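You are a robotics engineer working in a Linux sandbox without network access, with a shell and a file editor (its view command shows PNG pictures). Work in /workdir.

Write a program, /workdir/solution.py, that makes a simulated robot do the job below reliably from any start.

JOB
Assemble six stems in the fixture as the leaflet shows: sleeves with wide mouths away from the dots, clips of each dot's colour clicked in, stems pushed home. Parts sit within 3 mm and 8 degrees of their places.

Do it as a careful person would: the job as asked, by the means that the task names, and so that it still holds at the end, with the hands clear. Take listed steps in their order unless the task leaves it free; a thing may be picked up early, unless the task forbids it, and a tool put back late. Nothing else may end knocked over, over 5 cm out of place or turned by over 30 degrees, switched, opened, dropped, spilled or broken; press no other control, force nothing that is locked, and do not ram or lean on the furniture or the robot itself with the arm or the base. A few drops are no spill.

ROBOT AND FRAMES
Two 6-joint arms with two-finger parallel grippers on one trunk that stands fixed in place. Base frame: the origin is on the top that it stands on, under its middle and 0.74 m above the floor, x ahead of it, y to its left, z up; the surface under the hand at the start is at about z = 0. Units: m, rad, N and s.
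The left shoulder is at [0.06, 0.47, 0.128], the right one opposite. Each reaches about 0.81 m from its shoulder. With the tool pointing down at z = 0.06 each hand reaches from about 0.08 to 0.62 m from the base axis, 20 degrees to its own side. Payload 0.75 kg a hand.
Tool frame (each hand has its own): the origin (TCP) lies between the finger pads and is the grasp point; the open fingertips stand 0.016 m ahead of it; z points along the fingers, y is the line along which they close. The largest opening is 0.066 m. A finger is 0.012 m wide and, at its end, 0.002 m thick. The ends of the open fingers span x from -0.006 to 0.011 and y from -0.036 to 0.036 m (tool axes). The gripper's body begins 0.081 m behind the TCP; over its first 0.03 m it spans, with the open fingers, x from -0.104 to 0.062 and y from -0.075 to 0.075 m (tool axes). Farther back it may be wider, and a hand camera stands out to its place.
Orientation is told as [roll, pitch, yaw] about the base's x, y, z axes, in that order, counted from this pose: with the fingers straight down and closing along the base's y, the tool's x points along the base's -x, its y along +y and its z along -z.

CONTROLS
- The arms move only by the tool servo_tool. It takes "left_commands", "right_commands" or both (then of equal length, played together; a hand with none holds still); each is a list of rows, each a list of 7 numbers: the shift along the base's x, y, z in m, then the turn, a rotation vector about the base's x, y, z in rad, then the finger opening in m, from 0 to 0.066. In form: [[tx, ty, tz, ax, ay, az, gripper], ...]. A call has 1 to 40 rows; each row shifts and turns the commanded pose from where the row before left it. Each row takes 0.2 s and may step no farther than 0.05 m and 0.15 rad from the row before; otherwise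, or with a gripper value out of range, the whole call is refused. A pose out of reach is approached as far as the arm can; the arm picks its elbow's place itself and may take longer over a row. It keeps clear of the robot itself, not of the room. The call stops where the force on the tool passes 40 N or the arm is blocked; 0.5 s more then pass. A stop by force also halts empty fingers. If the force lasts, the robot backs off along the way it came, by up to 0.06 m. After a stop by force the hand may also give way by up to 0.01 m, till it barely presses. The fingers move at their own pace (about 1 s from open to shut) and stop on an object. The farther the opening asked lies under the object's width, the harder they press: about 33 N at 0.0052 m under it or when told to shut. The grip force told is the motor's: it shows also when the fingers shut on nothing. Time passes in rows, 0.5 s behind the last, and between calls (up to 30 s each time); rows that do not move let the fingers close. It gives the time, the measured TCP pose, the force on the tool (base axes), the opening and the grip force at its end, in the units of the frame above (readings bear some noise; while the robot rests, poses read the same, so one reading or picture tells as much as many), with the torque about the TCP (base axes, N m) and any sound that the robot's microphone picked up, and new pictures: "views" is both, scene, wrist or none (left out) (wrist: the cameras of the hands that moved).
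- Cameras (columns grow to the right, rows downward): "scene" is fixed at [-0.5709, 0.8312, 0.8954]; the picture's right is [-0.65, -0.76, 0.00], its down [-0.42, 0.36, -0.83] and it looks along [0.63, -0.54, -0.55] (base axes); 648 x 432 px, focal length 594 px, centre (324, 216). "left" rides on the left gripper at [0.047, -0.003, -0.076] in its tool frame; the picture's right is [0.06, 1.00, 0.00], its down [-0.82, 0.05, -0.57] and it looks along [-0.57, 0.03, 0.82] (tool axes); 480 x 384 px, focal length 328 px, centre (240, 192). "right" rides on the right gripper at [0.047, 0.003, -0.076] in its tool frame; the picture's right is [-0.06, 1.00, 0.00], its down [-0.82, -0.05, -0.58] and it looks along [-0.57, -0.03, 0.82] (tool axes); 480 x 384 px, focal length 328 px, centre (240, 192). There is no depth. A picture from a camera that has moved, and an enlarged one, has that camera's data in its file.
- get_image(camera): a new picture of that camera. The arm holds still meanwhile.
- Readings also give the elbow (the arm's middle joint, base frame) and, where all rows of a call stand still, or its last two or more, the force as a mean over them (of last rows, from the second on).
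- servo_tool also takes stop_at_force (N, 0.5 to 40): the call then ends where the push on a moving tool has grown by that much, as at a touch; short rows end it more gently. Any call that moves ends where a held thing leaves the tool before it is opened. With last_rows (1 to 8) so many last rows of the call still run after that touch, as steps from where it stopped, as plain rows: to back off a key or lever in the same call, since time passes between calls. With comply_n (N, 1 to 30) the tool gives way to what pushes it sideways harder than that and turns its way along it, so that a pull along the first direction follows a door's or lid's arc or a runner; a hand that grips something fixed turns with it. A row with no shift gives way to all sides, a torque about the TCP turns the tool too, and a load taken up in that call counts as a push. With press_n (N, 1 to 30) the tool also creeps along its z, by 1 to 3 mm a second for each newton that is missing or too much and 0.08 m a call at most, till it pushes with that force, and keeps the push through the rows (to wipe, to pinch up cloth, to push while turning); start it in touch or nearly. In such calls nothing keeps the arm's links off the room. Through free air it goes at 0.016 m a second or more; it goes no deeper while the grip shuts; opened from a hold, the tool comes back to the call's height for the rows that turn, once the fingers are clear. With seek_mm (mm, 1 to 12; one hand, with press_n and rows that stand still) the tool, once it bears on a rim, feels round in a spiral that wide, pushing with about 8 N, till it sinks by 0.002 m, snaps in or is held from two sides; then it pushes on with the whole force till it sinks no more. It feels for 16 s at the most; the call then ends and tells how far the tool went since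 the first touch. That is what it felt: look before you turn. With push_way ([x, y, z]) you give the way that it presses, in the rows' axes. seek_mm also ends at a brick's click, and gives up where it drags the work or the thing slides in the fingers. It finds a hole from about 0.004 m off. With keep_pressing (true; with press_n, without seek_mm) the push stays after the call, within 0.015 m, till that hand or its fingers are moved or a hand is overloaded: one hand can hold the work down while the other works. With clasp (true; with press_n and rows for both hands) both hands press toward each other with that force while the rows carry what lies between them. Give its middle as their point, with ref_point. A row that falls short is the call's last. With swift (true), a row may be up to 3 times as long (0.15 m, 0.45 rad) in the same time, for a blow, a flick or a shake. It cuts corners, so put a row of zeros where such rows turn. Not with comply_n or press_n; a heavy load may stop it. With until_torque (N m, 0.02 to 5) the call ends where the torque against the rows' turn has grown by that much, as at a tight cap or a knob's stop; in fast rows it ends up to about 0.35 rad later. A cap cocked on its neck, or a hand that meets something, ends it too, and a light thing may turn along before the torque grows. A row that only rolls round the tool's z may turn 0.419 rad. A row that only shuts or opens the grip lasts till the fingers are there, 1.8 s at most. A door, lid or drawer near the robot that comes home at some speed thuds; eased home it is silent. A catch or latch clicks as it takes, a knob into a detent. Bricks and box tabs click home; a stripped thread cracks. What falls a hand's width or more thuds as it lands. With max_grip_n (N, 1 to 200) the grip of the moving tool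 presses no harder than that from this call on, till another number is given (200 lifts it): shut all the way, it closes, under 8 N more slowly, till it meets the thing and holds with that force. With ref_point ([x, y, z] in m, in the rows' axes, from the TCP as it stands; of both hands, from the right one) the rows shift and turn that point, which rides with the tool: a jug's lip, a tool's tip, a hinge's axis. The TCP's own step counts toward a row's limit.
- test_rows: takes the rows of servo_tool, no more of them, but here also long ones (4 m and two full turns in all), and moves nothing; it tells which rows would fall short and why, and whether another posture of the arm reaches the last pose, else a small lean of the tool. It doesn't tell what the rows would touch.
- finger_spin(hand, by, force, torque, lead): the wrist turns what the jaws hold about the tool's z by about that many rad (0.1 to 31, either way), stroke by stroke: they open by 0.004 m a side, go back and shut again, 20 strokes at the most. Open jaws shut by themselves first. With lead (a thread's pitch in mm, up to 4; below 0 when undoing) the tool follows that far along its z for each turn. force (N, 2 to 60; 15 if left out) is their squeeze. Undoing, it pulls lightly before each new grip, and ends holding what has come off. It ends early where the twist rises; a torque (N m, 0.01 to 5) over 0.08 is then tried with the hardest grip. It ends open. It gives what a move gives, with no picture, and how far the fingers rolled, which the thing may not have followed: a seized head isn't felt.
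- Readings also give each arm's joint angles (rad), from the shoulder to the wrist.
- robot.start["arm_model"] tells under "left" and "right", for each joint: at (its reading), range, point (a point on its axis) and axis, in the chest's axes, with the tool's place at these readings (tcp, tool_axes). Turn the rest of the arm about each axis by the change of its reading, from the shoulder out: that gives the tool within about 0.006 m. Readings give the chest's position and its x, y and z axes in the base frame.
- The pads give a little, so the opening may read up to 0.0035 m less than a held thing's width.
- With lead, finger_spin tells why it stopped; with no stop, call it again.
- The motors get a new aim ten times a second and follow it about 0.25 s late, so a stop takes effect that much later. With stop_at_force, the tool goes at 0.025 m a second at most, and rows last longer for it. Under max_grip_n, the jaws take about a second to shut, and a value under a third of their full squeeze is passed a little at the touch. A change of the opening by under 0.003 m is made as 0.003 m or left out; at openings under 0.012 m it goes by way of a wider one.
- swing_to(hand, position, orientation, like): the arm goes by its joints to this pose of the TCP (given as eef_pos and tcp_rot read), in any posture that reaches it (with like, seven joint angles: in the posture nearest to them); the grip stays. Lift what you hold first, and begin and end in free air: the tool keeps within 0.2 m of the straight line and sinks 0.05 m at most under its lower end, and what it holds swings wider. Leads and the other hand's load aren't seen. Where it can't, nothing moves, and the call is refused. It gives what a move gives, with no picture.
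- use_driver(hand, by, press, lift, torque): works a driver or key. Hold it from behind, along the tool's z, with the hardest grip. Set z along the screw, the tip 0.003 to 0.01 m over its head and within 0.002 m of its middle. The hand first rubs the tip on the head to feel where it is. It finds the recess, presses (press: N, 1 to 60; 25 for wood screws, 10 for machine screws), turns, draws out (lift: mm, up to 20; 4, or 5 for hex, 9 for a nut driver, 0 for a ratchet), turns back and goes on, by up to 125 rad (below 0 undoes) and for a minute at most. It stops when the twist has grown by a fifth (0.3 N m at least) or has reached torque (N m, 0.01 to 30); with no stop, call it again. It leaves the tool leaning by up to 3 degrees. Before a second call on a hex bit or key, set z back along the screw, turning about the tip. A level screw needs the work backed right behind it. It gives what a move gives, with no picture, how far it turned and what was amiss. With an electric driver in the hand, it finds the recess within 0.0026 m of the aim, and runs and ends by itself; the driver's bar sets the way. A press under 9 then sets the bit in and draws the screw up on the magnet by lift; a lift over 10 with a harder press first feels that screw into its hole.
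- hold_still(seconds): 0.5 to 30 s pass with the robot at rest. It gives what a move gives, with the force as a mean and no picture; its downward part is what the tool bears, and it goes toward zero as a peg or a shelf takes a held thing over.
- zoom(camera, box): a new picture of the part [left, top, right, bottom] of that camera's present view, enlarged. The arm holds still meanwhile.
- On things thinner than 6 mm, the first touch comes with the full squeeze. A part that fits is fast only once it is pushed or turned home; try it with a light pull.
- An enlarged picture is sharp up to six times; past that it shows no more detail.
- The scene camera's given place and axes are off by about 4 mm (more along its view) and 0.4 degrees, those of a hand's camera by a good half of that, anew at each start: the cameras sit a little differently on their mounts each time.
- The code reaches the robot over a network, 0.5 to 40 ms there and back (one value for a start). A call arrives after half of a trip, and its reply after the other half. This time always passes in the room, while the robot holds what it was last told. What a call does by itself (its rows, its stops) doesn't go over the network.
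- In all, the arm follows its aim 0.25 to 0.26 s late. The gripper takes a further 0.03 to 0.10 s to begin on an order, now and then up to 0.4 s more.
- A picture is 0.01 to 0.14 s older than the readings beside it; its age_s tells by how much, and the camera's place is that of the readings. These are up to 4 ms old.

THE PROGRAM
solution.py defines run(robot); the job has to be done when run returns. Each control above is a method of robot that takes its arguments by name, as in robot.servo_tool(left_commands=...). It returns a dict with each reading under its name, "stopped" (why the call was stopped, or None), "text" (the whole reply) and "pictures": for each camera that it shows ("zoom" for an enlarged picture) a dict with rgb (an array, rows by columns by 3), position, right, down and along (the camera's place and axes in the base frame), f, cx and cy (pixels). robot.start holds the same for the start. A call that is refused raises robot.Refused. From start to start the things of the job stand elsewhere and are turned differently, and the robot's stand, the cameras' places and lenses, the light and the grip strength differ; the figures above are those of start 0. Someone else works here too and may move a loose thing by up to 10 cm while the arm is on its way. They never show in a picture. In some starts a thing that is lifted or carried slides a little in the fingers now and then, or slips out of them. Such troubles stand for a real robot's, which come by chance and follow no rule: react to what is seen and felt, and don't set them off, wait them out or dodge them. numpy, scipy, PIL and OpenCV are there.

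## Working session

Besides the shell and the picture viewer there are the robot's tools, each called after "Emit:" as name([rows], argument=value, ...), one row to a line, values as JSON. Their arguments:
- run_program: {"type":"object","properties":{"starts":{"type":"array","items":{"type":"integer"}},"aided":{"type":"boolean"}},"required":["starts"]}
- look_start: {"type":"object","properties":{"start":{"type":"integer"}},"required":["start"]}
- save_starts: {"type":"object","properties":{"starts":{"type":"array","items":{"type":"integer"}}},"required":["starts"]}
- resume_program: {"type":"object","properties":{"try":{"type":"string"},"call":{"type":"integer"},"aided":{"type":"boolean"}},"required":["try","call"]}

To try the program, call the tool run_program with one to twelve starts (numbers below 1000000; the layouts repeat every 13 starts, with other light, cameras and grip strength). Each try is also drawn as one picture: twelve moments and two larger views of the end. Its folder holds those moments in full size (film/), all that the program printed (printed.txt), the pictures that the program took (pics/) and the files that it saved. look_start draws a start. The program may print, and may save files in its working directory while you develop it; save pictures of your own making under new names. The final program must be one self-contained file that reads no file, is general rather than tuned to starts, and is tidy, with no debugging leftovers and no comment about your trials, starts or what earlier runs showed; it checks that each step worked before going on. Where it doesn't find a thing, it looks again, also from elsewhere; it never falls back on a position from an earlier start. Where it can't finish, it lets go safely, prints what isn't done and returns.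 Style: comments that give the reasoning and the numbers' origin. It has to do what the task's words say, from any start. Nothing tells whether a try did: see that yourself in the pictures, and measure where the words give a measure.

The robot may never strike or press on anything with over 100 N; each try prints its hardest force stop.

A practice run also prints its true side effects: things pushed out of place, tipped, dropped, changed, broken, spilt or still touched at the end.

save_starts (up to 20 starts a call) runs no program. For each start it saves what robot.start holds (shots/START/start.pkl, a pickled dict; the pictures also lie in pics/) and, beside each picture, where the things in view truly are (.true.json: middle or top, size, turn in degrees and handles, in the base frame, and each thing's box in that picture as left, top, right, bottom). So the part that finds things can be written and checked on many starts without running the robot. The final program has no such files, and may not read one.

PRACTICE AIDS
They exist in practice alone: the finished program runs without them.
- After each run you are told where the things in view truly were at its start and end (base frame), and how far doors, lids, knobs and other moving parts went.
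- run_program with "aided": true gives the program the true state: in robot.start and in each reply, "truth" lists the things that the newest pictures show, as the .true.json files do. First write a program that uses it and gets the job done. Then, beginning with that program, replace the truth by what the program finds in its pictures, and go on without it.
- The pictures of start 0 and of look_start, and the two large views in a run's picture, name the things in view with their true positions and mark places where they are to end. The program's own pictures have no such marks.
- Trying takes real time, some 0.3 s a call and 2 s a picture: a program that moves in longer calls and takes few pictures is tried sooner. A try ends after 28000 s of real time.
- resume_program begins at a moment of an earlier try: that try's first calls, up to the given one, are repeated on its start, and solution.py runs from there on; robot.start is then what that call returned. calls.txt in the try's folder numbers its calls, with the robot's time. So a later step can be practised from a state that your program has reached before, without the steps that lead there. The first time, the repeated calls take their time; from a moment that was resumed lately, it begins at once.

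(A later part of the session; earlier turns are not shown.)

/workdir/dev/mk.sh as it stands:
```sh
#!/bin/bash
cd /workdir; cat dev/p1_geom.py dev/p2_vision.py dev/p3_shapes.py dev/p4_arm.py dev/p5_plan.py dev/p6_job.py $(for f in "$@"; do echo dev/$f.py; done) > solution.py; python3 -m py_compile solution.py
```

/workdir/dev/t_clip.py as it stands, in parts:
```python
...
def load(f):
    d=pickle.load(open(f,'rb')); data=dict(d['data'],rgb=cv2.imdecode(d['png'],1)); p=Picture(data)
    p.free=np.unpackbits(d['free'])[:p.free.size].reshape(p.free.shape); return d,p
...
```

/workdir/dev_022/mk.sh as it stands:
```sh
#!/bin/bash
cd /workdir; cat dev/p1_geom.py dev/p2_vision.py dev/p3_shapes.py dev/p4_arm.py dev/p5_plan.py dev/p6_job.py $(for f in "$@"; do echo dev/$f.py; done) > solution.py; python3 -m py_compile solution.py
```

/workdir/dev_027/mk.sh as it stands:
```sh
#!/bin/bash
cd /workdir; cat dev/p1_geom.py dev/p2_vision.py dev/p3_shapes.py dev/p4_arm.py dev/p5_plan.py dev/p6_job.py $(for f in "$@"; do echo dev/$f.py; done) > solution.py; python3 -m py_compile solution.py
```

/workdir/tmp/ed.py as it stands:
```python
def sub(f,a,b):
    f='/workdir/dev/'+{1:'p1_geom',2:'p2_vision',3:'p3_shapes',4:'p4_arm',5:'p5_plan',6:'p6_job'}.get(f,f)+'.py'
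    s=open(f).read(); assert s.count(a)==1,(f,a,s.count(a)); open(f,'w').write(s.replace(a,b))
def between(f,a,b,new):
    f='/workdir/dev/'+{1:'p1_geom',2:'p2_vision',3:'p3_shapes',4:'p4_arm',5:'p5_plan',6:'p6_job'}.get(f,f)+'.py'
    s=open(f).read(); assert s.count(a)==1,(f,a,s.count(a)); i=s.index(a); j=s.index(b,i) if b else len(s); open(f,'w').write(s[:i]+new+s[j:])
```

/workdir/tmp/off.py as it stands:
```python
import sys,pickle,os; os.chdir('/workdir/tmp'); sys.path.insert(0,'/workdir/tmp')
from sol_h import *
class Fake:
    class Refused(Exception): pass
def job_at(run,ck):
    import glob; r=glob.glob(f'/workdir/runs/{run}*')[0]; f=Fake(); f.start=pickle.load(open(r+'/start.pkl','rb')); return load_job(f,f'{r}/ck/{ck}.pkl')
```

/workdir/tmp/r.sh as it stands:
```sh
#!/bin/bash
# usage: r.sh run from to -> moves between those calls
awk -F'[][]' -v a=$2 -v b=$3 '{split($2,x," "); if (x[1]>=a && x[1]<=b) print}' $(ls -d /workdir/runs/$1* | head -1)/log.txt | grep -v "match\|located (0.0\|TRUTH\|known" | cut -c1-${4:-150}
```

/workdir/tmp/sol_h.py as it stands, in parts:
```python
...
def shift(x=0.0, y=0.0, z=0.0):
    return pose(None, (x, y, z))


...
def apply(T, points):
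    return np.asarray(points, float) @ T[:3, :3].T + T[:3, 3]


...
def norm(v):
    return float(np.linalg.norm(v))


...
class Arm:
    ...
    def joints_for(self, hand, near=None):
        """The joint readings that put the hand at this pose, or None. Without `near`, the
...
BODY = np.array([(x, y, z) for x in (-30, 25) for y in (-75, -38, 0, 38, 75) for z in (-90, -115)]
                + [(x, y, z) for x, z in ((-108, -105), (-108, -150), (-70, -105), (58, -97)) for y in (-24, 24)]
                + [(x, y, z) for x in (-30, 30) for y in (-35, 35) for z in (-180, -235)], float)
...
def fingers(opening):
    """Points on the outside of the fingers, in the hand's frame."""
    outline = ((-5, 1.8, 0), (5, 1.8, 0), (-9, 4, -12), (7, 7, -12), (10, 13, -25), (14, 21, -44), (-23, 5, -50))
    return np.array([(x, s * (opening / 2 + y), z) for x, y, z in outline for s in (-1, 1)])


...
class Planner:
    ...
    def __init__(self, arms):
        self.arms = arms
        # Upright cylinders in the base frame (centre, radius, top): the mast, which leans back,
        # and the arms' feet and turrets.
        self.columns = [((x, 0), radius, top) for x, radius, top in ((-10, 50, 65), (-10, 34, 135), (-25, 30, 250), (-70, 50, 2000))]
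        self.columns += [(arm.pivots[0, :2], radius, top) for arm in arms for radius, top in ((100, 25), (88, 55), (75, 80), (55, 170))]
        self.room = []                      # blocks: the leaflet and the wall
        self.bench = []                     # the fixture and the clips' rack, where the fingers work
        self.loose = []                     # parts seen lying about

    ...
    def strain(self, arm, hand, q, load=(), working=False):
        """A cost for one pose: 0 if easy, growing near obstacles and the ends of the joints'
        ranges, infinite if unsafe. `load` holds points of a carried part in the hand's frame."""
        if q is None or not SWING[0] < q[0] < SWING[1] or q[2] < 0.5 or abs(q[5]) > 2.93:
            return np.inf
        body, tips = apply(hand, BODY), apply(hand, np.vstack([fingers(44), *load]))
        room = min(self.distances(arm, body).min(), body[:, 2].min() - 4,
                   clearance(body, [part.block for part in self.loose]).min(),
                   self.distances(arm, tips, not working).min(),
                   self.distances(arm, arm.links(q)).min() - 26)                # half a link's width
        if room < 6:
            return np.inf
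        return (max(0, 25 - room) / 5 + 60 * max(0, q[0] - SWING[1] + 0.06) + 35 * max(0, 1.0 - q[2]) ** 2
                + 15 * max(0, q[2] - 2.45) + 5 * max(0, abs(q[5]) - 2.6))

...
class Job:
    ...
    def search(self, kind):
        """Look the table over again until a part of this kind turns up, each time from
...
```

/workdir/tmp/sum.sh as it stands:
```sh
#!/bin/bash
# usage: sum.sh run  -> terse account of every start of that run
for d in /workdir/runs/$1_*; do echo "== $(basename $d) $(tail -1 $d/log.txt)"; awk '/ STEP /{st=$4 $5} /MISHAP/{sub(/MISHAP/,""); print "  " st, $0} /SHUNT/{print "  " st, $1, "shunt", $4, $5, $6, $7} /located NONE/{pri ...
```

```bash
cd /workdir; dev/mk.sh hooks; cp solution.py tmp/sol_h.py; cat > tmp/probe.py <<'E'
from off import *
import re
f=Fake(); f.start=pickle.load(open('/workdir/runs/038_start2/start.pkl','rb')); arm=Job(f).arms[0]
D=pickle.load(open('/workdir/runs/038_start2/probe.pkl','rb')); S=[]; why={}
for b,n0,t in D:
    m=re.search(r'\(row (\d+): ([^;]*); short by ([\d.]+) m',t)
    if not m: S.append((shift(z=-160)@b,0)); continue
    why[m[2]]=why.get(m[2],0)+1
    if 'body' not in m[2]: continue
    k=int(m[1])-n0
    if k<=0: S.append((b,2))
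    else: S.append((shift(z=-5*k+float(m[3])*1000)@b,1))
print(why,[sum(s[1]==i for s in S) for i in range(3)])
R=[]
for h,c in S:
    q=arm.joints_for(h)
    if q is None: continue
    w=apply(h,arm.wrist)-arm.pivots[1]; t=h[:3,3]-arm.pivots[1]
    R.append((c,h,q,np.hypot(*w[:2]),w[2],np.hypot(*t[:2]),t[2]))
pickle.dump(R,open('probe2.pkl','wb'))
for r in sorted([r for r in R if r[0]==1],key=lambda r:r[3])[::3]: print(r[2].round(2),*[round(v) for v in r[3:]])
print(arm.wrist, arm.pivots.round())
E
cd tmp; python3 probe.py
```

```text
{"the arm would meet the robot's body": 123, 'joint 6 at its end (1 is at the shoulder)': 1} [136, 122, 1]
[ 1.06 -1.33  2.8  -0.05  1.21 -2.24] 20 160 120 -31
[ 0.64 -1.11  3.02 -1.06  1.    1.  ] 41 87 198 -37
[-0.27 -1.12  2.88  0.09  0.81  0.44] 51 126 164 -57
[ 0.04 -1.07  2.9  -0.48  0.74  2.37] 56 120 190 -45
[-0.   -0.82  2.98 -0.79  0.47  1.57] 71 83 204 -83
[-0.03 -0.81  2.95  0.68  0.34  0.19] 76 89 222 -68
[-0.71 -0.95  2.77  0.69  1.66 -0.95] 81 150 135 -8
[-0.04 -0.94  2.75  0.54  1.33  0.84] 83 153 142 -32
[ 0.97 -0.91  2.73 -0.33  1.08 -1.09] 90 156 156 -43
[ 0.24 -0.87  2.75  0.27  0.97 -1.9 ] 95 147 166 -54
[ 0.82 -0.77  2.85 -0.4   0.6  -1.76] 95 110 203 -74
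[ 0.86 -0.71  2.88 -0.94  0.88  2.91] 98 97 206 -63
[-0.98 -0.83  2.74  0.6   1.44 -1.98] 102 146 137 -32
[-0.3  -0.77  2.78  0.49  0.96  1.  ] 105 130 173 -63
[ 0.55 -0.79  2.7  -0.4   1.3  -2.41] 112 152 133 -47
[ 0.11 -0.69  2.79  0.74  1.12  0.77] 114 117 180 -52
[-1.13 -0.75  2.7   0.53  1.66  2.36] 118 148 116 -17
[ 0.69 -0.56  2.82  0.26  0.48 -1.38] 124 96 211 -101
[ 0.57 -0.62  2.77  0.01  0.94 -0.18] 126 115 133 -101
[-0.09 -0.73  2.62 -0.02  1.29  2.68] 129 170 125 -46
[ 0.81 -0.71  2.61  0.02  1.27 -2.31] 133 170 131 -46
[ 0.35 -0.38  2.83 -0.81  0.63  1.04] 135 69 197 -123
[ 0.4  -0.69  2.6   0.12  1.26 -1.87] 137 169 133 -46
[ 0.65 -0.58  2.69  0.41  1.06  0.03] 142 130 160 -72
[ 0.36 -0.61  2.63  0.4   1.42  0.86] 148 150 124 -39
[ 0.18 -0.44  2.68 -0.06  0.87  0.94] 161 110 166 -106
[ 0.48 -0.41  2.69 -0.18  0.8   1.17] 162 104 178 -110
[ 1.   -0.55  2.55 -0.21  1.34 -0.76] 167 163 133 -44
[ 0.7  -0.5   2.58  0.35  1.28 -2.22] 169 146 147 -55
[-0.27 -0.53  2.53  0.07  1.41  0.25] 171 164 112 -43
[-1.01 -0.38  2.64  0.6   1.16  0.92] 177 110 180 -69
[ 0.24 -0.34  2.61  0.22  0.97 -2.14] 187 110 174 -102
[ 0.24 -0.14  2.66  0.79  1.17 -2.17] 192 61 189 -91
[ 0.4  -0.36  2.52 -0.22  1.44 -1.13] 199 136 118 -52
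[-0.63 -0.31  2.53  0.46  1.55 -0.55] 204 121 128 -34
[ 0.52 -0.34  2.49  0.12  1.4  -0.7 ] 206 138 120 -58
[-1.05 -0.27  2.52  0.44  1.54 -2.64] 211 118 132 -41
[ 0.51 -0.16  2.51  0.32  1.51  1.34] 224 94 114 -58
[-0.01 -0.15  2.39 -0.02  1.56 -2.68] 249 119 119 -53
[ 0.06  0.    2.38  0.36  1.54 -1.95] 267 83 146 -64
[ 0.08 -0.02  2.36  0.02  1.56 -1.06] 269 91 119 -64
[  -3.88   -0.02 -215.74] [[  60. -470.   80.]
 [  60. -470.  128.]
 [ 107. -464.  430.]
 [ 303. -442.  464.]
 [ 401. -431.  481.]
 [ 399. -431.  376.]]
```

```bash
cd /workdir/tmp; cat > probe3.py <<'E'
from off import *
from scipy.optimize import least_squares
R=pickle.load(open('probe2.pkl','rb')); B=[r for r in R if r[0]==1]; O=[r for r in R if r[0]==0]
def dist(h,x,mode):
    p=apply(h,[(x[3],0,z) for z in np.linspace(x[0],x[1],25)])-(60,-470,0)
    return np.sqrt(p[:,0]**2+p[:,1]**2+np.maximum(p[:,2]-x[2],0)**2).min()
for x0 in ([-150,0,100,0,130],[-200,-80,150,0,150],[-100,-50,50,0,150]):
    r=least_squares(lambda x:[dist(b[1],x,0)-x[4] for b in B],x0,loss='soft_l1',f_scale=3)
    e=np.array([dist(b[1],r.x,0)-r.x[4] for b in B]); o=np.array([dist(b[1],r.x,0)-r.x[4] for b in O])
    print(r.x.round(1),np.percentile(e,[0,5,25,50,75,95,100]).round(1),np.sort(o)[:5].round(1))
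for b,ee in sorted(zip(B,e),key=lambda t:-t[1])[:12]:
    d=(np.array([60,-470,b[1][2,3]])-b[1][:3,3]); d=b[1][:3,:3].T@d/norm(d); print(round(ee),b[2].round(2),[round(v) for v in b[3:]],d.round(2))
E
python3 probe3.py
```

```text
[-187.8  -65.   -10.    -9.   201.3] [-34.1 -19.9  -7.1   0.5   5.1  14.6  43.6] [-31.7 -25.  -21.8 -20.9 -19.9]
[-360.7  -65.   -10.2   -9.   201.4] [-34.2 -19.9  -7.1   0.5   5.1  14.6  43.6] [-31.8 -25.1 -21.9 -20.9 -20. ]
[-152.2  -65.   -10.1   -9.   201.3] [-34.1 -19.9  -7.1   0.5   5.1  14.6  43.6] [-31.7 -25.  -21.8 -20.9 -19.9]
44 [-0.54 -1.24  2.68  0.74  1.87 -2.11] [33, 194, 137, 32] [ 0.56  0.5  -0.66]
32 [-1.09 -1.17  2.68  0.68  1.8  -0.15] [46, 190, 132, 25] [ 0.28 -0.74 -0.61]
32 [-0.74 -0.9   2.67  0.68  1.73 -2.04] [96, 174, 135, 16] [ 0.56  0.64 -0.53]
21 [-0.01 -0.83  2.7   0.73  1.47  2.37] [106, 157, 167, -1] [-0.82  0.25 -0.52]
18 [-0.21 -0.5   2.84  1.08  0.83 -3.03] [124, 85, 227, -72] [-0.15  0.79 -0.59]
16 [ 0.39 -0.38  2.47  0.21  1.41 -2.66] [205, 152, 142, -48] [-0.59  0.76  0.26]
15 [ 0.06  0.    2.38  0.36  1.54 -1.95] [267, 83, 146, -64] [0.41 0.82 0.39]
14 [ 0.53 -0.35  2.48 -0.19  1.37  1.67] [208, 144, 139, -56] [ 0.27 -0.92  0.28]
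13 [-0.58 -0.52  2.78  0.89  0.87  1.76] [134, 98, 219, -69] [-0.83 -0.24 -0.5 ]
13 [-0.03 -0.81  2.95  0.68  0.34  0.19] [76, 89, 222, -68] [ 0.42 -0.59 -0.69]
12 [ 0.82 -0.77  2.89 -0.81  0.6   2.69] [89, 100, 217, -65] [-0.16 -0.77 -0.62]
11 [ 1.07 -0.27  2.72 -0.94  1.04 -1.88] [169, 75, 219, -78] [-0.9   0.02 -0.43]
```

```bash
cd /workdir/tmp; cat > probe4.py <<'E'
from off import *
from scipy.optimize import least_squares
R=pickle.load(open('probe2.pkl','rb')); B=[r for r in R if r[0]==1]; O=[r for r in R if r[0]==0]
HB=np.array([b[1] for b in B]); HO=np.array([b[1] for b in O])
def dist(H,x,nh,nb):
    hs=x[:nh*4].reshape(nh,4); bs=x[nh*4:].reshape(nb,4)
    p=np.einsum('nij,kj->nki',H[:,:3,:3],hs[:,:3])+H[:,None,:3,3]-(60,-470,0)
    return (np.linalg.norm(p[:,:,None]-bs[None,None,:,:3],axis=3)-hs[None,:,None,3]-bs[None,None,:,3]).min((1,2))
rng=np.random.default_rng(0)
for nh,nb in ((1,1),(2,1),(2,2),(3,2)):
    best=None
    for t in range(25):
        x0=np.r_[np.c_[rng.normal(0,15,(nh,2)),rng.uniform(-160,0,nh),rng.uniform(30,70,nh)].ravel(),np.c_[rng.normal(0,10,(nb,2)),rng.uniform(-10,130,nb),rng.uniform(70,120,nb)].ravel()]
        r=least_squares(lambda x:np.r_[dist(HB,x,nh,nb),np.minimum(dist(HO,x,nh,nb),0),(x-x0)*0.01],x0,loss='soft_l1',f_scale=2,max_nfev=60)
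        if best is None or r.cost<best.cost: best=r
    print(nh,nb,best.x.reshape(-1,4).round().tolist(),np.percentile(dist(HB,best.x,nh,nb),[0,5,25,50,75,95,100]).round(1),np.sort(dist(HO,best.x,nh,nb))[:3].round(1))
E
python3 probe4.py
```

```text
1 1 [[-9.0, 3.0, -72.0, 50.0], [23.0, 5.0, 35.0, 108.0]] [-30.5 -20.7  -6.5   1.4   8.7  16.5  40.7] [-15.3 -13.6 -10.1]
2 1 [[-2.0, -26.0, -61.0, 49.0], [-7.0, 18.0, -68.0, 60.0], [13.0, 4.0, 25.0, 100.0]] [-20.5 -12.2  -4.8   0.6   8.3  20.   41.5] [-10.4  -8.6  -8.3]
2 2 [[-4.0, -19.0, -67.0, 53.0], [-8.0, 22.0, -64.0, 52.0], [17.0, 3.0, 24.0, 101.0], [-29.0, 7.0, 140.0, 67.0]] [-27.7 -12.3  -4.    0.8   9.2  18.   33.3] [-11.2  -8.7  -8.3]
3 2 [[-1.0, 25.0, -39.0, 6.0], [-23.0, 3.0, -147.0, 56.0], [5.0, -29.0, -44.0, 5.0], [13.0, 8.0, 23.0, 133.0], [33.0, -7.0, 222.0, 6.0]] [-16.8 -12.1  -2.8   0.4   5.3  14.5  18.2] [-16.  -15.5 -10.5]
```

```bash
cd /workdir/tmp; cat > probe5.py <<'E'
from off import *
from scipy.optimize import least_squares
R=pickle.load(open('probe2.pkl','rb'))
tip=lambda r:r[1]
B=[r for r in R if r[0]==1 and abs(r[1][2,1])<0.4]; O=[r for r in R if r[0]==0 and abs(r[1][2,1])<0.4]
HB=np.array([b[1] for b in B]); HO=np.array([b[1] for b in O]); print(len(B),len(O))
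def dist(H,x):
    p=np.einsum('nij,j->ni',H[:,:3,:3],[x[0],0,x[1]])+H[:,:3,3]-(60+x[4],-470+x[5],x[2])
    return np.linalg.norm(p,axis=1)-x[3]
r=least_squares(lambda x:np.r_[dist(HB,x),np.minimum(dist(HO,x),0)],[0,-70,30,158,0,0],loss='soft_l1',f_scale=3)
print(r.x.round(),np.percentile(dist(HB,r.x),[0,5,25,50,75,95,100]).round(1),np.sort(dist(HO,r.x))[:5].round(1))
for b,e in sorted(zip(B,dist(HB,r.x)),key=lambda t:t[0][1][2,3]):
    h=b[1]; d=h[:3,3]-(60,-470,0); u=d*(1,1,0)/np.hypot(*d[:2]); ang=np.degrees(np.arctan2(u[1],u[0]))
    if h[2,3]<90: print(f'z{h[2,3]:.0f} r{np.hypot(*d[:2]):.0f} az{ang:.0f} e{e:.0f} lean{np.degrees(np.arcsin(-h[:3,2]@u)):.0f} ry{abs(h[:3,1]@u):.1f} rx{h[:3,0]@u:.1f}',end=' | ')
E
python3 probe5.py
```

```text
89 86
[ -8. -66.  27. 170.   9.   4.] [-28.4 -20.8  -6.5   2.2   8.1  18.1  38. ] [-17.1 -13.5 -11.1  -6.4  -4.8]
z5 r196 az-8 e6 lean-22 ry0.0 rx-0.9 | z15 r143 az10 e-28 lean-10 ry0.2 rx-1.0 | z18 r178 az19 e7 lean-5 ry0.8 rx-0.6 | z22 r166 az8 e1 lean-2 ry0.8 rx-0.6 | z23 r180 az56 e-6 lean-24 ry0.1 rx-0.9 | z23 r210 az54 e20 lean-18 ry0.9 rx0.1 | z26 r173 az26 e8 lean3 ry1.0 rx0.2 | z27 r133 az33 e-26 lean-3 ry0.2 rx-1.0 | z27 r211 az45 e19 lean-25 ry0.8 rx-0.4 | z27 r173 az47 e-15 lean-26 ry0.2 rx-0.9 | z27 r171 az7 e-16 lean-26 ry0.0 rx-0.9 | z28 r174 az41 e-1 lean-15 ry0.5 rx-0.8 | z29 r177 az0 e-11 lean-13 ry0.0 rx1.0 | z29 r201 az-19 e11 lean-16 ry0.4 rx0.9 | z34 r185 az-1 e-5 lean-30 ry0.0 rx-0.9 | z34 r123 az-8 e-26 lean0 ry0.1 rx-1.0 | z35 r187 az46 e12 lean-14 ry0.8 rx-0.6 | z35 r146 az32 e-27 lean-18 ry0.1 rx-0.9 | z37 r189 az61 e11 lean-16 ry0.8 rx-0.6 | z44 r182 az61 e7 lean-12 ry1.0 rx0.2 | z45 r204 az-19 e5 lean-40 ry0.5 rx-0.6 | z46 r171 az20 e4 lean-6 ry0.9 rx0.3 | z46 r155 az9 e-12 lean-5 ry0.6 rx0.8 | z48 r181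 az-6 e14 lean-11 ry0.9 rx-0.3 | z49 r164 az-12 e11 lean-1 ry1.0 rx-0.3 | z49 r161 az72 e1 lean-9 ry0.9 rx-0.4 | z50 r168 az56 e9 lean-2 ry1.0 rx0.1 | z51 r156 az57 e10 lean9 ry0.9 rx0.4 | z52 r168 az49 e11 lean-5 ry1.0 rx-0.2 | z52 r191 az25 e7 lean-27 ry0.7 rx-0.5 | z52 r174 az32 e-9 lean-19 ry0.6 rx0.7 | z54 r181 az10 e4 lean-24 ry0.8 rx-0.5 | z54 r203 az33 e6 lean-30 ry0.7 rx0.6 | z56 r160 az65 e4 lean-10 ry0.6 rx-0.8 | z59 r180 az-18 e14 lean-11 ry0.9 rx0.3 | z59 r145 az-5 e5 lean5 ry0.9 rx-0.4 | z59 r219 az3 e20 lean-30 ry0.2 rx0.8 | z61 r153 az43 e-13 lean-13 ry0.5 rx0.8 | z65 r173 az13 e-1 lean-22 ry0.9 rx0.1 | z66 r156 az31 e3 lean-12 ry0.7 rx-0.7 | z69 r148 az72 e-7 lean-10 ry0.9 rx0.4 | z70 r120 az41 e5 lean21 ry0.4 rx-0.8 | z71 r164 az-10 e-7 lean-33 ry0.5 rx-0.7 | z71 r147 az-12 e-2 lean-14 ry0.8 rx-0.6 | z72 r140 az59 e-6 lean-5 ry0.8 rx0.6 | z72 r161 az19 e-18 lean-40 ry0.3 rx-0.7 | z72 r139 az15 e15 lean16 ry0.9 rx-0.3 | z72 r113 az-15 e3 lean24 ry0.3 rx-0.9 | z73 r121 az36 e0 lean19 ry0.9 rx0.0 | z73 r147 az67 e10 lean1 ry1.0 rx0.0 | z73 r152 az-17 e14 lean4 ry0.9 rx0.5 | z74 r166 az29 e3 lean-20 ry0.9 rx-0.0 | z74 r165 az-1 e2 lean-20 ry0.9 rx0.0 | z75 r119 az-3 e9 lean38 ry0.3 rx0.7 | z76 r118 az-2 e-2 lean17 ry0.9 rx0.1 | z76 r180 az55 e1 lean-29 ry0.8 rx0.3 | z76 r128 az62 e14 lean28 ry0.8 rx-0.2 | z77 r149 az44 e6 lean-4 ry0.9 rx0.4 | z77 r151 az11 e-3 lean-14 ry0.9 rx0.4 | z78 r118 az69 e5 lean22 ry0.9 rx0.1 | z80 r142 az40 e17 lean15 ry0.8 rx0.6 | z81 r133 az-7 e-14 lean-11 ry0.0 rx1.0 | z82 r131 az47 e0 lean1 ry0.8 rx0.7 | z82 r125 az-6 e-4 lean2 ry0.5 rx0.9 | z82 r133 az32 e4 lean1 ry1.0 rx0.1 | z82 r115 az5 e-11 lean-10 ry0.5 rx-0.9 | z82 r113 az31 e-9 lean2 ry1.0 rx0.3 | z83 r125 az51 e-3 lean-5 ry0.9 rx-0.4 | z84 r133 az37 e11 lean6 ry0.9 rx-0.4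 | z84 r111 az15 e-10 lean2 ry0.9 rx0.5 | z85 r112 az-7 e5 lean15 ry0.4 rx-0.9 | z85 r156 az31 e2 lean-20 ry0.9 rx0.0 | z86 r130 az-18 e-12 lean-13 ry0.7 rx0.7 | z87 r132 az-17 e9 lean6 ry1.0 rx0.1 | z87 r116 az-12 e-4 lean6 ry1.0 rx0.1 | z89 r149 az65 e-4 lean-31 ry0.5 rx-0.7 | z89 r124 az64 e-6 lean-5 ry1.0 rx0.2 | 
```

```bash
cd /workdir/tmp; cat > probe6.py <<'E'
from off import *
from scipy.optimize import least_squares
R=pickle.load(open('probe2.pkl','rb'))
B=[r for r in R if r[0]==1 and r[2][2]<2.85]; O=[r for r in R if r[0]==0]
HB=np.array([b[1] for b in B]); HO=np.array([b[1] for b in O]); print(len(B),len(O))
def pts(H,P): return np.einsum('nij,kj->nki',H[:,:3,:3],P)+H[:,None,:3,3]-(60,-470,0)
def dist(H,x,nc):
    P=np.array([(sx*x[0]+x[6],sy*x[1],x[2]) for sx in (-1,1) for sy in (-1,0,1)]+[(0,s*x[3],x[4]) for s in (-1,1)]+[(0,s*x[7],x[5]) for s in (-1,1)]+[(x[8],0,x[9])])
    p=pts(H,P); r=np.hypot(p[...,0],p[...,1]); c=x[10:].reshape(nc,2)
    a,b=r[...,None]-c[:,0],p[...,2:3]-c[:,1]
    return np.where((a>0)&(b>0),np.hypot(a,b),np.maximum(a,b)).min((1,2))-15
rng=np.random.default_rng(0)
for nc in (1,2,3):
    best=None
    for t in range(30):
        x0=np.r_[np.array([25,70,-90,15,0,-50,0,40,-100,-100])+rng.normal(0,8,10),np.c_[rng.uniform(50,130,nc),rng.uniform(20,200,nc)].ravel()]
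        r=least_squares(lambda x:np.r_[dist(HB,x,nc),np.minimum(dist(HO,x,nc),0),(x-x0)*0.01],x0,loss='soft_l1',f_scale=2,max_nfev=60)
        if best is None or r.cost<best.cost: best=r
    print(nc,best.x.round().tolist(),np.percentile(dist(HB,best.x,nc),[0,5,25,50,75,95,100]).round(1),np.sort(dist(HO,best.x,nc))[:3].round(1))
E
python3 probe6.py
```

```text
104 136
1 [24.0, 48.0, -96.0, 31.0, -33.0, -67.0, -7.0, 50.0, -107.0, -146.0, 112.0, 101.0] [-12.4  -8.6  -2.7  -0.4   3.1  20.2  60.6] [-1.4 -0.9  0.2]
2 [-22.0, 49.0, -95.0, 31.0, -17.0, -50.0, 13.0, 56.0, -115.0, -133.0, 35.0, 178.0, 108.0, 85.0] [-8.5 -4.9 -1.9  0.1  2.1  8.7 14.8] [-13.8  -2.3  -1.4]
3 [23.0, -52.0, -95.0, 30.0, -15.0, -48.0, 13.0, -57.0, -79.0, -105.0, 89.0, 85.0, 33.0, 175.0, 109.0, 82.0] [-9.9 -4.7 -1.9  0.2  2.   8.8 12.5] [-16.8  -5.1  -3.8]
```

```bash
cd /workdir/tmp; cat > probe7.py <<'E'
from off import *
from scipy.optimize import least_squares
R=pickle.load(open('probe2.pkl','rb'))
B=[r for r in R if r[0]==1 and r[2][2]<2.85]; O=[r for r in R if r[0]==0]
HB=np.array([b[1] for b in B]); HO=np.array([b[1] for b in O])
def pts(H,P): return np.einsum('nij,kj->nki',H[:,:3,:3],P)+H[:,None,:3,3]-(60,-470,0)
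for w in (44,66):
  P=np.vstack([BODY,fingers(w)])
  def dist(H,x):
    p=pts(H,P); r=np.hypot(p[...,0],p[...,1]); c=x.reshape(-1,2)
    return np.maximum(r[...,None]-c[:,0],p[...,2:3]-c[:,1]).min((1,2))-6
  for x0 in ([120,80,55,170],[130,50,110,85,55,170]):
    r=least_squares(lambda x:np.r_[dist(HB,x),np.minimum(dist(HO,x),0)],x0,loss='soft_l1',f_scale=2)
    print(w,r.x.round(),np.percentile(dist(HB,r.x),[0,5,25,50,75,95,100]).round(1),np.sort(dist(HO,r.x))[:5].round(1))
E
python3 probe7.py
```

```text
44 [116.  76.  57. 147.] [-15.   -9.5  -3.4   0.7   4.3  11.3  20. ] [-14.5 -11.6  -8.9  -8.3  -8.2]
44 [120.  63. 114.  75.  60. 148.] [-17.8 -10.6  -2.8   0.9   3.9  10.1  19.4] [-18.8 -12.1  -8.4  -7.7  -6.5]
66 [110.  78.  55. 145.] [-12.7  -8.7  -2.4   0.1   3.4  12.4  18.6] [-9.6 -8.8 -5.9 -4.  -2.7]
66 [117.  60. 107.  78.  38. 153.] [-12.9  -6.7  -1.6   0.3   4.    7.6  30. ] [-15.7 -10.9  -8.9  -6.3  -6.2]
```

```bash
cd /workdir; python3 dev/t_lay.py 0 1 2 3 4 5 6 7 8 9 10 11 12 > tmp/lay_old.txt & python3 - <<'E'
import sys,time; sys.path.insert(0,'/workdir/tmp')
from ed import *
time.sleep(3)
sub(5,'''        # and the arms' feet and turrets.
''','''        # and the arms' feet, with the margin that test_rows keeps round them, and turrets.
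''')
sub(5,'((100, 25), (88, 55), (75, 80), (55, 170))','((116, 76), (55, 170))')
sub(5,'''or q[2] < 0.5 or abs''','''or not 0.5 < q[2] < 2.8 or abs''')
sub(5,'''                + 15 * max(0, q[2] - 2.45) + 5''','''                + 5''')
E
dev/mk.sh hooks; cp solution.py tmp/sol_h.py; python3 dev/t_lay.py 0 1 2 3 4 5 6 7 8 9 10 11 12 > tmp/lay_new.txt; wait; paste tmp/lay_old.txt tmp/lay_new.txt | column -t -s$'\t'
```

```text
bash: column: command not found
```

```bash
cd /workdir; cat tmp/lay_old.txt; echo; cat tmp/lay_new.txt; tmp/r.sh 037_start5 258 274 170 | grep -v match
```

```text
0  |  | 
1  |  | 
2 0 0 1 3 5 6 | 0 0 4 7 6 4 | 4 s0 5 5 6 8
3 6 5 5 7 s4 s5 | 5 5 s3 s3 s4 8 | s2 s2 s3 8 8 7
4  |  | 
5  |  | 
6 0 0 0 1 2 3 | 0 0 0 2 5 4 | 0 3 6 3 3 4
7  |  | 
8 0 0 1 3 5 4 | 0 0 4 5 4 3 | 3 7 4 4 4 7
9 0 0 0 0 1 3 | 0 0 0 0 3 2 | 0 1 2 2 3 3
10 0 1 3 5 s3 s5 | 0 4 s1 s2 8 7 | s0 s2 8 7 8 s5
11 0 1 2 4 7 7 | 0 3 7 6 6 6 | 8 s1 5 5 8 8
12 4 2 0 1 4 7 | 3 0 0 5 s1 s3 | 2 6 s0 s2 6 6

0  |  | 
1  |  | 
2 0 0 1 3 4 4 | 0 0 4 5 3 2 | 4 7 2 3 4 3
3 6 5 5 7 6 s6 | 5 5 s3 6 5 s6 | s2 s2 s3 4 3 s6
4  |  | 
5  |  | 
6 0 0 0 1 2 3 | 0 0 0 2 4 2 | 0 3 5 1 2 2
7  |  | 
8 0 0 1 3 3 2 | 0 0 3 3 2 0 | 3 6 1 2 2 3
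9 0 0 0 0 1 2 | 0 0 0 0 1 1 | 0 1 1 0 0 2
10 0 1 3 5 6 s5 | 0 4 s1 s2 4 s5 | s0 s2 s1 s2 4 s5
11 0 1 2 4 5 s4 | 0 3 6 4 3 s4 | 7 7 3 3 2 s4
12 4 2 0 1 4 5 | 3 0 0 5 6 4 | 2 5 s0 s2 3 2
[258 421s]   r 4 [  0.6 -23.   64.9] g0  -> [ 333.2 -382.4  101.7] F [-0.6, 1.4, -3.8] w27.9 
[258 421s]   go (21.5,-373.7,90.0|0.2,16.4,-92.0) off [1.6 0.2 0.1]
[259 423s]   r 10 [ 50.5 320.9 -11.4] g0  -> [386.7 -65.9  89.7] F [-6.0, -8.1, -1.3] w27.9 
[259 423s]   go (69.9,-58.6,87.0|-0.0,9.9,-90.0) off [ 2.  -3.4 -7.8]
[260 423s]   held (0.2,-0.0,5.7|0.0,-15.9,-0.0) -> (0.2,0.1,5.7|0.5,-15.7,-0.4)
[261 425s]   r 3 [  0.8  53.9 -15.4] g0  -> [388.6 -12.4  73.5] F [-7.2, -9.7, -1.1] w27.3 
[261 425s]   go (71.9,-8.9,63.9|-0.4,9.7,-89.8) off [ 1.3 -0.4 -0.5]
[262 427s]   r 3 [ -3.    1.6 -13.6] g0  -> [388.8  -8.1  65.2] F [1.6, 0.1, 2.1] w27.3 
[262 427s]   go (71.9,-5.4,54.9|-0.4,9.7,-89.8) off [1.8 0.6 0.3]
[263 428s]   r 4 [ 0.6  6.  -2.3] g0  -> [386.7  -5.1  58.3] F [-5.0, -7.6, -0.3] w27.3 
[263 428s]   go (71.9,-1.9,47.9|-0.4,9.7,-89.8) off [-0.4  0.2  0.6]
[264 429s]   r 4 [ 0.1  4.1 -6.8] g0  -> [388.1  -1.9  51.7] F [-7.1, -9.5, -0.3] w26.8 
[264 429s]   go (71.9,3.6,41.9|-0.4,9.7,-89.8) off [ 1.1 -2.2 -0. ]
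[265 430s]   r 1 [-3.9  1.3 -6.7] g0  -> [388.3  -1.9  51.2] F [0.2, -2.2, 7.6] w24.2 
[265 430s]   lean [-0.  2. -4.] (73.1,1.4,41.4|-0.4,9.4,-89.9)
[266 431s]   r 1 [-3.9  1.3 -6.7] g0  -> [388.6  -1.7  51.1] F [-5.0, -13.2, 9.6] w24.2 
[266 431s]   lean [-0.  2. -4.] (73.5,1.6,41.3|-0.4,9.4,-89.9)
[267 431s]   r 1 [-3.9  1.3 -6.7] g0  -> [388.8  -1.7  51. ] F [-3.8, -10.8, 16.1] w24.2 
[267 431s]   lean [-0.  2. -4.] (73.6,1.6,41.2|-0.6,9.3,-89.9)
[268 432s]   r 1 [-3.9  1.3 -6.7] g0  -> [389.   -1.7  50.9] F [-3.3, -11.8, 20.3] w24.2 
[268 432s]   lean [-0.  2. -4.] (73.9,1.6,41.1|-0.4,9.4,-89.9)
[268 432s] MISHAP the sleeve is caught on the posts
[270 434s]   r 5 [ 22.9 -15.5  89. ] g0  -> [390.6  -7.8  96.1] F [0.8, 0.6, -3.0] w24.2 
[270 434s]   go (74.3,-6.5,90.0|-0.4,9.4,-89.9) off [ 0.6  1.6 -3.7]
[271 435s]   r 3 [ -6.6 -55.9  -3.5] g0  -> [387.6 -62.3 100.6] F [6.7, 9.1, -0.1] w24.2 
[271 435s]   go (70.2,-58.4,86.9|-0.4,9.7,-89.8) off [ 2.  -0.1  3.2]
[272 435s] MISHAP the sleeve has turned in the fingers
[274 436s]   r 1 [0. 0. 0.] g0  -> [386.9 -62.8 100.1] F [7.2, 8.1, -0.2] w24.2 
[274 436s]   go (72.3,-58.6,90.1|-0.6,9.6,-90.5) off [-0.7 -0.5 -0.5]
```

Emit:
run_program(starts=[6,7,9,10], aided=true)

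```text
start 6: the program ran to its end; ended at 884 s after 464 calls; force stops 0; side effects: none; picture: runs/039_start6/film.png
truly, at the start (base frame, m): large grey sleeve middle [0.097, -0.259, 0.013], turned -104.0 degrees; thick orange stem middle [0.121, 0.318, 0.006], turned -147.0 degrees; large grey sleeve middle [0.241, -0.484, 0.013], turned 41.0 degrees; thick orange stem middle [0.143, 0.177, 0.006], turned 8.0 degrees; large grey sleeve middle [0.084, -0.012, 0.013], turned -95.0 degrees; thick orange stem middle [0.29, 0.297, 0.006], turned -91.0 degrees; large grey sleeve middle [0.327, -0.377, 0.013], turned 5.0 degrees; thick orange stem middle [0.34, 0.246, 0.006], turned -83.0 degrees; large grey sleeve middle [0.6, -0.349, 0.013], turned 52.0 degrees; thick orange stem middle [0.385, 0.297, 0.006], turned -89.0 degrees; large grey sleeve middle [0.419, -0.268, 0.013], turned 85.0 degrees; thick orange stem middle [0.453, 0.243, 0.006], turned -90.0 degrees; clip board middle [0.215, -0.249, 0.008], turned -88.0 degrees; cordless inspection lamp middle [0.051, 0.739, 0.238], turned -145.0 degrees
truly, at the end (base frame, m): large grey sleeve middle [0.387, 0.002, 0.043], turned -90.0 degrees; thick orange stem middle [0.121, 0.318, 0.006], turned -147.0 degrees; large grey sleeve middle [0.243, 0.002, 0.043], turned -90.0 degrees; thick orange stem middle [0.143, 0.177, 0.006], turned 8.0 degrees; large grey sleeve middle [0.084, -0.012, 0.013], turned -95.0 degrees; thick orange stem middle [0.29, 0.297, 0.006], turned -91.0 degrees; large grey sleeve middle [0.291, 0.002, 0.043], turned -90.0 degrees; thick orange stem middle [0.34, 0.246, 0.006], turned -83.0 degrees; large grey sleeve middle [0.195, 0.001, 0.043],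 turned -90.0 degrees; thick orange stem middle [0.385, 0.297, 0.006], turned -89.0 degrees; large grey sleeve middle [0.339, 0.002, 0.043], turned -90.0 degrees; thick orange stem middle [0.196, -0.031, 0.04], turned -90.0 degrees; red clip middle [0.195, -0.002, 0.055], turned -89.0 degrees; blue clip middle [0.214, -0.23, 0.02], turned -88.0 degrees; green clip middle [0.216, -0.306, 0.02], turned -88.0 degrees; blue clip middle [0.215, -0.268, 0.02], turned -88.0 degrees
Bay 6: no sleeve is to be found.
Bay 6: no sleeve is to be found.
Bay 6: no sleeve is to be found.
Bay 6: no sleeve is to be found.
Bay 6: no sleeve is to be found.
Bay 6: no sleeve is to be found.
Bay 6: no sleeve is to be found.
Bay 6: no sleeve is to be found.
Giving up: bay 6 can't be finished.
Not done: the clip in bay 2, the stem in bay 2, the clip in bay 3, the stem in bay 3, the clip in bay 4, the stem in bay 4, the clip in bay 5, the stem in bay 5, the sleeve in bay 6, the clip in bay 6, the stem in bay 6.

start 7: the program ran to its end; ended at 1199 s after 928 calls; force stops 0; side effects: none; picture: runs/039_start7/film.png
truly, at the start (base frame, m): large grey sleeve middle [0.34, -0.191, 0.013], turned -87.0 degrees; thick orange stem middle [0.214, 0.333, 0.006], turned -96.0 degrees; large grey sleeve middle [0.303, -0.414, 0.013], turned 54.0 degrees; thick orange stem middle [0.147, 0.191, 0.006], turned -97.0 degrees; large grey sleeve middle [0.426, -0.428, 0.013], turned 1.0 degrees; thick orange stem middle [0.291, 0.358, 0.006], turned -86.0 degrees; large grey sleeve middle [-0.004, -0.236, 0.013], turned 74.0 degrees; thick orange stem middle [0.34, 0.399, 0.006], turned -94.0 degrees; large grey sleeve middle [0.432, -0.166, 0.013], turned -64.0 degrees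; thick orange stem middle [0.385, 0.297, 0.006], turned -89.0 degrees; large grey sleeve middle [0.473, -0.281, 0.013], turned -168.0 degrees; thick orange stem middle [0.489, 0.413, 0.006], turned -91.0 degrees; red clip middle [0.211, -0.205, 0.02], turned -96.0 degrees; blue clip middle [0.203, -0.281, 0.02], turned -96.0 degrees; green clip middle [0.194, -0.357, 0.02], turned -96.0 degrees; blue clip middle [0.198, -0.319, 0.02], turned -96.0 degrees
truly, at the end (base frame, m): large grey sleeve middle [0.291, 0.001, 0.043], turned -90.0 degrees; thick orange stem middle [0.435, -0.031, 0.04], turned -90.0 degrees; large grey sleeve middle [0.34, 0.001, 0.043], turned -90.0 degrees; thick orange stem middle [0.194, -0.031, 0.04], turned -90.0 degrees; large grey sleeve middle [0.243, 0.001, 0.043], turned -90.0 degrees; thick orange stem middle [0.243, -0.031, 0.04], turned -90.0 degrees; large grey sleeve middle [0.435, 0.001, 0.043], turned -90.0 degrees; thick orange stem middle [0.34, -0.031, 0.04], turned -90.0 degrees; large grey sleeve middle [0.195, 0.001, 0.043], turned -90.0 degrees; thick orange stem middle [0.291, -0.031, 0.04], turned -90.0 degrees; large grey sleeve middle [0.387, 0.001, 0.043], turned -90.0 degrees; thick orange stem middle [0.389, -0.031, 0.04], turned -90.0 degrees; red clip middle [0.435, -0.002, 0.055], turned -90.0 degrees; blue clip middle [0.34, -0.002, 0.055], turned -92.0 degrees; green clip middle [0.291, -0.002, 0.055], turned -91.0 degrees; blue clip middle [0.243, -0.002, 0.055], turned -88.0 degrees
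Bay 3: the right arm did not get there.
Bay 3: the right arm did not get there.
Bay 4: the clip has not clicked in.
Bay 2: the left arm did not get there.
Bay 2: the left arm did not get there.
Bay 2: the left arm did not get there.
Bay 2: the left arm did not get there.
Bay 2: the left arm did not get there.
Bay 2: the left arm did not get there.
Bay 2: the left arm did not get there.
Bay 6: the stem is stuck.
All six stems are assembled.

start 9: the program ran to its end; ended at 1129 s after 834 calls; force stops 0; side effects: none; picture: runs/039_start9/film.png
truly, at the start (base frame, m): large grey sleeve middle [0.327, -0.224, 0.013], turned -85.0 degrees; thick orange stem middle [0.268, 0.287, 0.006], turned -93.0 degrees; large grey sleeve middle [0.479, -0.308, 0.013], turned 93.0 degrees; thick orange stem middle [0.078, 0.176, 0.006], turned -110.0 degrees; large grey sleeve middle [0.433, -0.175, 0.013], turned 3.0 degrees; thick orange stem middle [0.338, 0.295, 0.006], turned -75.0 degrees; large grey sleeve middle [0.069, -0.139, 0.013], turned -172.0 degrees; thick orange stem middle [0.287, 0.117, 0.006], turned -169.0 degrees; large grey sleeve middle [0.581, -0.301, 0.013], turned -158.0 degrees; thick orange stem middle [0.457, 0.25, 0.006], turned -83.0 degrees; large grey sleeve middle [0.493, -0.45, 0.013], turned -60.0 degrees; thick orange stem middle [0.564, 0.396, 0.006], turned -67.0 degrees; clip board middle [0.25, -0.268, 0.008], turned -93.0 degrees; cordless inspection lamp middle [0.1, 0.739, 0.238], turned -145.0 degrees
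truly, at the end (base frame, m): large grey sleeve middle [0.293, 0.001, 0.043], turned -90.0 degrees; thick orange stem middle [0.437, -0.031, 0.04], turned -89.0 degrees; large grey sleeve middle [0.437, 0.001, 0.043], turned -90.0 degrees; thick orange stem middle [0.486, -0.031, 0.04], turned -90.0 degrees; large grey sleeve middle [0.389, 0.001, 0.043], turned -90.0 degrees; thick orange stem middle [0.39, -0.031, 0.04], turned -90.0 degrees; large grey sleeve middle [0.486, 0.001, 0.043], turned -90.0 degrees; thick orange stem middle [0.244, -0.031, 0.04], turned -90.0 degrees; large grey sleeve middle [0.245, 0.001, 0.043], turned -90.0 degrees; thick orange stem middle [0.341, -0.031, 0.04], turned -90.0 degrees; large grey sleeve middle [0.341, 0.001, 0.043], turned -90.0 degrees; thick orange stem middle [0.293, -0.031, 0.04], turned -90.0 degrees; green clip middle [0.437, -0.002, 0.055], turned -91.0 degrees; red clip middle [0.486, -0.002, 0.055], turned -89.0 degrees; clip board middle [0.25, -0.268, 0.008], turned -93.0 degrees; cordless inspection lamp middle [0.1, 0.739, 0.238], turned -145.0 degrees
Bay 1: the sleeve does not sit in its cradle.
Bay 2: the clip has not clicked in.
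All six stems are assembled.

start 10: the program ran to its end; ended at 1140 s after 861 calls; force stops 0; side effects: none; picture: runs/039_start10/film.png
truly, at the start (base frame, m): large grey sleeve middle [0.437, -0.165, 0.013], turned 161.0 degrees; thick orange stem middle [0.165, 0.208, 0.006], turned -171.0 degrees; large grey sleeve middle [0.443, -0.481, 0.013], turned 164.0 degrees; thick orange stem middle [0.18, 0.32, 0.006], turned -170.0 degrees; large grey sleeve middle [0.577, -0.33, 0.013], turned 145.0 degrees; thick orange stem middle [0.352, 0.216, 0.006], turned -88.0 degrees; large grey sleeve middle [0.332, -0.372, 0.013], turned -23.0 degrees; thick orange stem middle [0.61, 0.337, 0.006], turned -61.0 degrees; large grey sleeve middle [0.378, -0.253, 0.013], turned -3.0 degrees; thick orange stem middle [0.425, 0.277, 0.006], turned -79.0 degrees; large grey sleeve middle [0.259, -0.463, 0.013], turned -7.0 degrees; thick orange stem middle [0.491, 0.27, 0.006], turned -87.0 degrees; clip board middle [0.171, -0.3, 0.008], turned -80.0 degrees
truly, at the end (base frame, m): large grey sleeve middle [0.246, 0.001, 0.043], turned -90.0 degrees; thick orange stem middle [0.485, -0.031, 0.04], turned -90.0 degrees; large grey sleeve middle [0.341, 0.001, 0.043], turned -90.0 degrees; thick orange stem middle [0.439, -0.031, 0.04], turned -90.0 degrees; large grey sleeve middle [0.389, 0.001, 0.043], turned -90.0 degrees; thick orange stem middle [0.245, -0.031, 0.04], turned -90.0 degrees; large grey sleeve middle [0.485, 0.001, 0.043], turned -90.0 degrees; thick orange stem middle [0.294, -0.031, 0.04], turned -90.0 degrees; large grey sleeve middle [0.438, 0.001, 0.043], turned -90.0 degrees; thick orange stem middle [0.388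, -0.031, 0.04], turned -90.0 degrees; large grey sleeve middle [0.294, 0.001, 0.043], turned -90.0 degrees; thick orange stem middle [0.342, -0.031, 0.04], turned -90.0 degrees; red clip middle [0.485, -0.002, 0.055], turned -92.0 degrees; blue clip middle [0.294, -0.002, 0.055], turned -90.0 degrees; green clip middle [0.438, -0.002, 0.055], turned -90.0 degrees; blue clip middle [0.389, -0.002, 0.055], turned -90.0 degrees
Bay 2: the clip has not clicked in.
All six stems are assembled.
```

```bash
cd /workdir; tmp/sum.sh 039 14; grep -h PREPARED runs/039_start6/log.txt | cut -c1-700; grep -h " known" runs/039_start6/log.txt | tail -3 | cut -c1-500;  grep -h " CHOSE" runs/039_start6/log.txt | cut -c1-150|tail -12
```

```text
== 039_start10 [861 1140s] END real 977s
  stem0 [140 none 0.43
  clip1 [342 532s]  the clip has not clicked in
  clip2 [382 shunt ('green clip', '(-176.0,-393.0,20.0|0.0,0.0,-80.8)', 'right',
  clip2 [384 shunt ('green clip', '(-177.0,-394.7,20.0|0.0,0.0,-81.5)', 'right',
  clip3 [433 shunt ('blue clip', '(-192.5,-319.1,20.0|0.0,0.0,-80.2)', 'right',
  clip4 [486 shunt ('green clip', '(-184.5,-357.8,20.0|0.0,0.0,-81.1)', 'right',
  clip5 [538 shunt ('red clip', '(-209.8,-206.4,20.0|0.0,0.0,-80.4)', 'right',
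== 039_start6 [464 884s] END real 919s
  sleeve4 [255 shunt ('sleeve', '(-218.2,-260.2,12.5|0.0,0.0,-103.4)', 'right', 3.0,
  sleeve5 [429 shunt ('sleeve', '(-231.2,-14.0,12.5|0.0,0.0,-95.1)', 'left', 16.4,
  sleeve5 [445 shunt ('sleeve', '(-233.9,-17.4,12.5|0.0,0.0,-95.9)', 'left', 18.9,
  sleeve5 [447 865s]  no sleeve is to be found
  sleeve5 [449 871s]  no sleeve is to be found
  sleeve5 [451 872s]  no sleeve is to be found
  sleeve5 [453 874s]  no sleeve is to be found
  sleeve5 [455 874s]  no sleeve is to be found
  sleeve5 [457 876s]  no sleeve is to be found
  sleeve5 [459 877s]  no sleeve is to be found
  sleeve5 [461 878s]  no sleeve is to be found
  sleeve5 [461 878s]  bay 6 can't be finished
== 039_start7 [928 1199s] END real 1047s
  sleeve5 [272 shunt ('sleeve', '(-318.5,-238.5,12.5|0.0,0.0,75.8)', 'right', 14.1,
  sleeve5 [290 shunt ('sleeve', '(-215.2,-209.8,13.2|-42.0,-0.0,-16.1)', 'right', 4.0,
  clip2 [380 591s]  the right arm did not get there
  clip2 [389 599s]  the right arm did not get there
  clip3 [464 676s]  the clip has not clicked in
  clip4 [498 shunt ('green clip', '(-122.9,-392.4,20.0|0.0,0.0,-97.6)', 'right',
  clip4 [501 shunt ('green clip', '(-125.2,-395.3,20.0|0.0,0.0,-97.2)', 'right',
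  stem1 [586 825s]  the left arm did not get there
  stem1 [592 830s]  the left arm did not get there
  stem1 [598 835s]  the left arm did not get there
  stem1 [605 841s]  the left arm did not get there
  stem1 [611 846s]  the left arm did not get there
  stem1 [618 853s]  the left arm did not get there
  stem1 [625 859s]  the left arm did not get there
== 039_start9 [834 1130s] END real 1007s
  sleeve0 [98 217s]  the sleeve does not sit in its cradle
  sleeve5 [309 shunt ('sleeve', '(-294.8,-139.8,12.5|0.0,0.0,-172.3)', 'right', 2.4,
  clip1 [394 623s]  the clip has not clicked in
  stem5 [756 shunt ('stem', '(-287.3,171.1,5.5|0.0,0.0,-109.3)', 'left', 7.0,
[70 179s] PREPARED rbgbgr 20 (309.3,-5.4,1.4|-0.0,0.0,-0.3) (307.8,2.7,1.1|-0.1,0.0,-0.4) [('sl', 175, -147, 12, 0.46), ('gr', -97, -344, 20, 0.72), ('gr', -98, -306, 20, 0.69), ('sl', 283, -350, 12, 0.66), ('sl', 102, -268, 12, 0.64), ('sl', 10, -378, 12, 0.62), ('sl', -76, -485, 12, 0.64), ('sl', -218, -260, 12, 0.63), ('bl', -101, -269, 20, 0.75), ('bl', -103, -231, 20, 0.74), ('re', -102, -193, 20, 0.72), ('st', 139, 240, 6, 0.8), ('st', 72, 296, 5, 0.77), ('st', 26, 243, 5, 0.83), ('st', -23, 296, 6, 0.75), ('sl', -601, 398, 17, 0.35), ('sl', -468, 565, 17, 0.45), ('st', -170, 176, 6, 0.75), ('sl', -232, -16, 12, 0.69), ('re', -104, -156, 20, 0.75)]
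[440 841s]  known [('green clip', [-97, -344], -88, 0, 0.72), ('green clip', [-98, -306], -88, 0, 0.69), ('blue clip', [-101, -269], -89, 0, 0.75), ('blue clip', [-103, -231], -88, 0, 0.74), ('red clip', [-102, -193], -88, 0, 0.72), ('stem', [72, 296], -89, 0, 0.77), ('stem', [26, 243], -83, 0, 0.83), ('stem', [-23, 296], -91, 0, 0.75), ('stem', [-170, 176], 7, 0, 0.75)]
[443 845s]  known [('green clip', [-97, -344], -88, 0, 0.72), ('green clip', [-98, -306], -88, 0, 0.69), ('blue clip', [-101, -269], -89, 0, 0.75), ('blue clip', [-103, -231], -88, 0, 0.74), ('red clip', [-102, -193], -88, 0, 0.72), ('stem', [72, 296], -89, 0, 0.77), ('stem', [26, 243], -83, 0, 0.83), ('stem', [-23, 296], -91, 0, 0.75), ('stem', [-170, 176], 7, 0, 0.75)]
[445 852s]  known [('green clip', [-97, -344], -88, 0, 0.72), ('green clip', [-98, -306], -88, 0, 0.69), ('blue clip', [-101, -269], -89, 0, 0.75), ('blue clip', [-103, -231], -88, 0, 0.74), ('red clip', [-102, -193], -88, 0, 0.72), ('stem', [72, 296], -89, 0, 0.77), ('stem', [26, 243], -83, 0, 0.83), ('stem', [-23, 296], -91, 0, 0.75), ('stem', [-170, 176], 7, 0, 0.75), ('sleeve', [-234, -17], -95, 0, 0.66)]
[403 752s]  CHOSE None
[429 807s]  CHOSE ('sleeve', '(-231.2,-14.0,12.5|0.0,0.0,-95.1)', 'left', 16.4, '(-30.5,0.3,1.5|-14.0,-44.1,9.9)', 'SHUNT')
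[432 820s]  CHOSE None
[445 852s]  CHOSE ('sleeve', '(-233.9,-17.4,12.5|0.0,0.0,-95.9)', 'left', 18.9, '(-32.6,0.6,3.5|-14.0,-44.1,9.9)', 'SHUNT')
[447 865s]  CHOSE None
[449 871s]  CHOSE None
[451 872s]  CHOSE None
[453 874s]  CHOSE None
[455 874s]  CHOSE None
[457 876s]  CHOSE None
[459 877s]  CHOSE None
[461 878s]  CHOSE None
```

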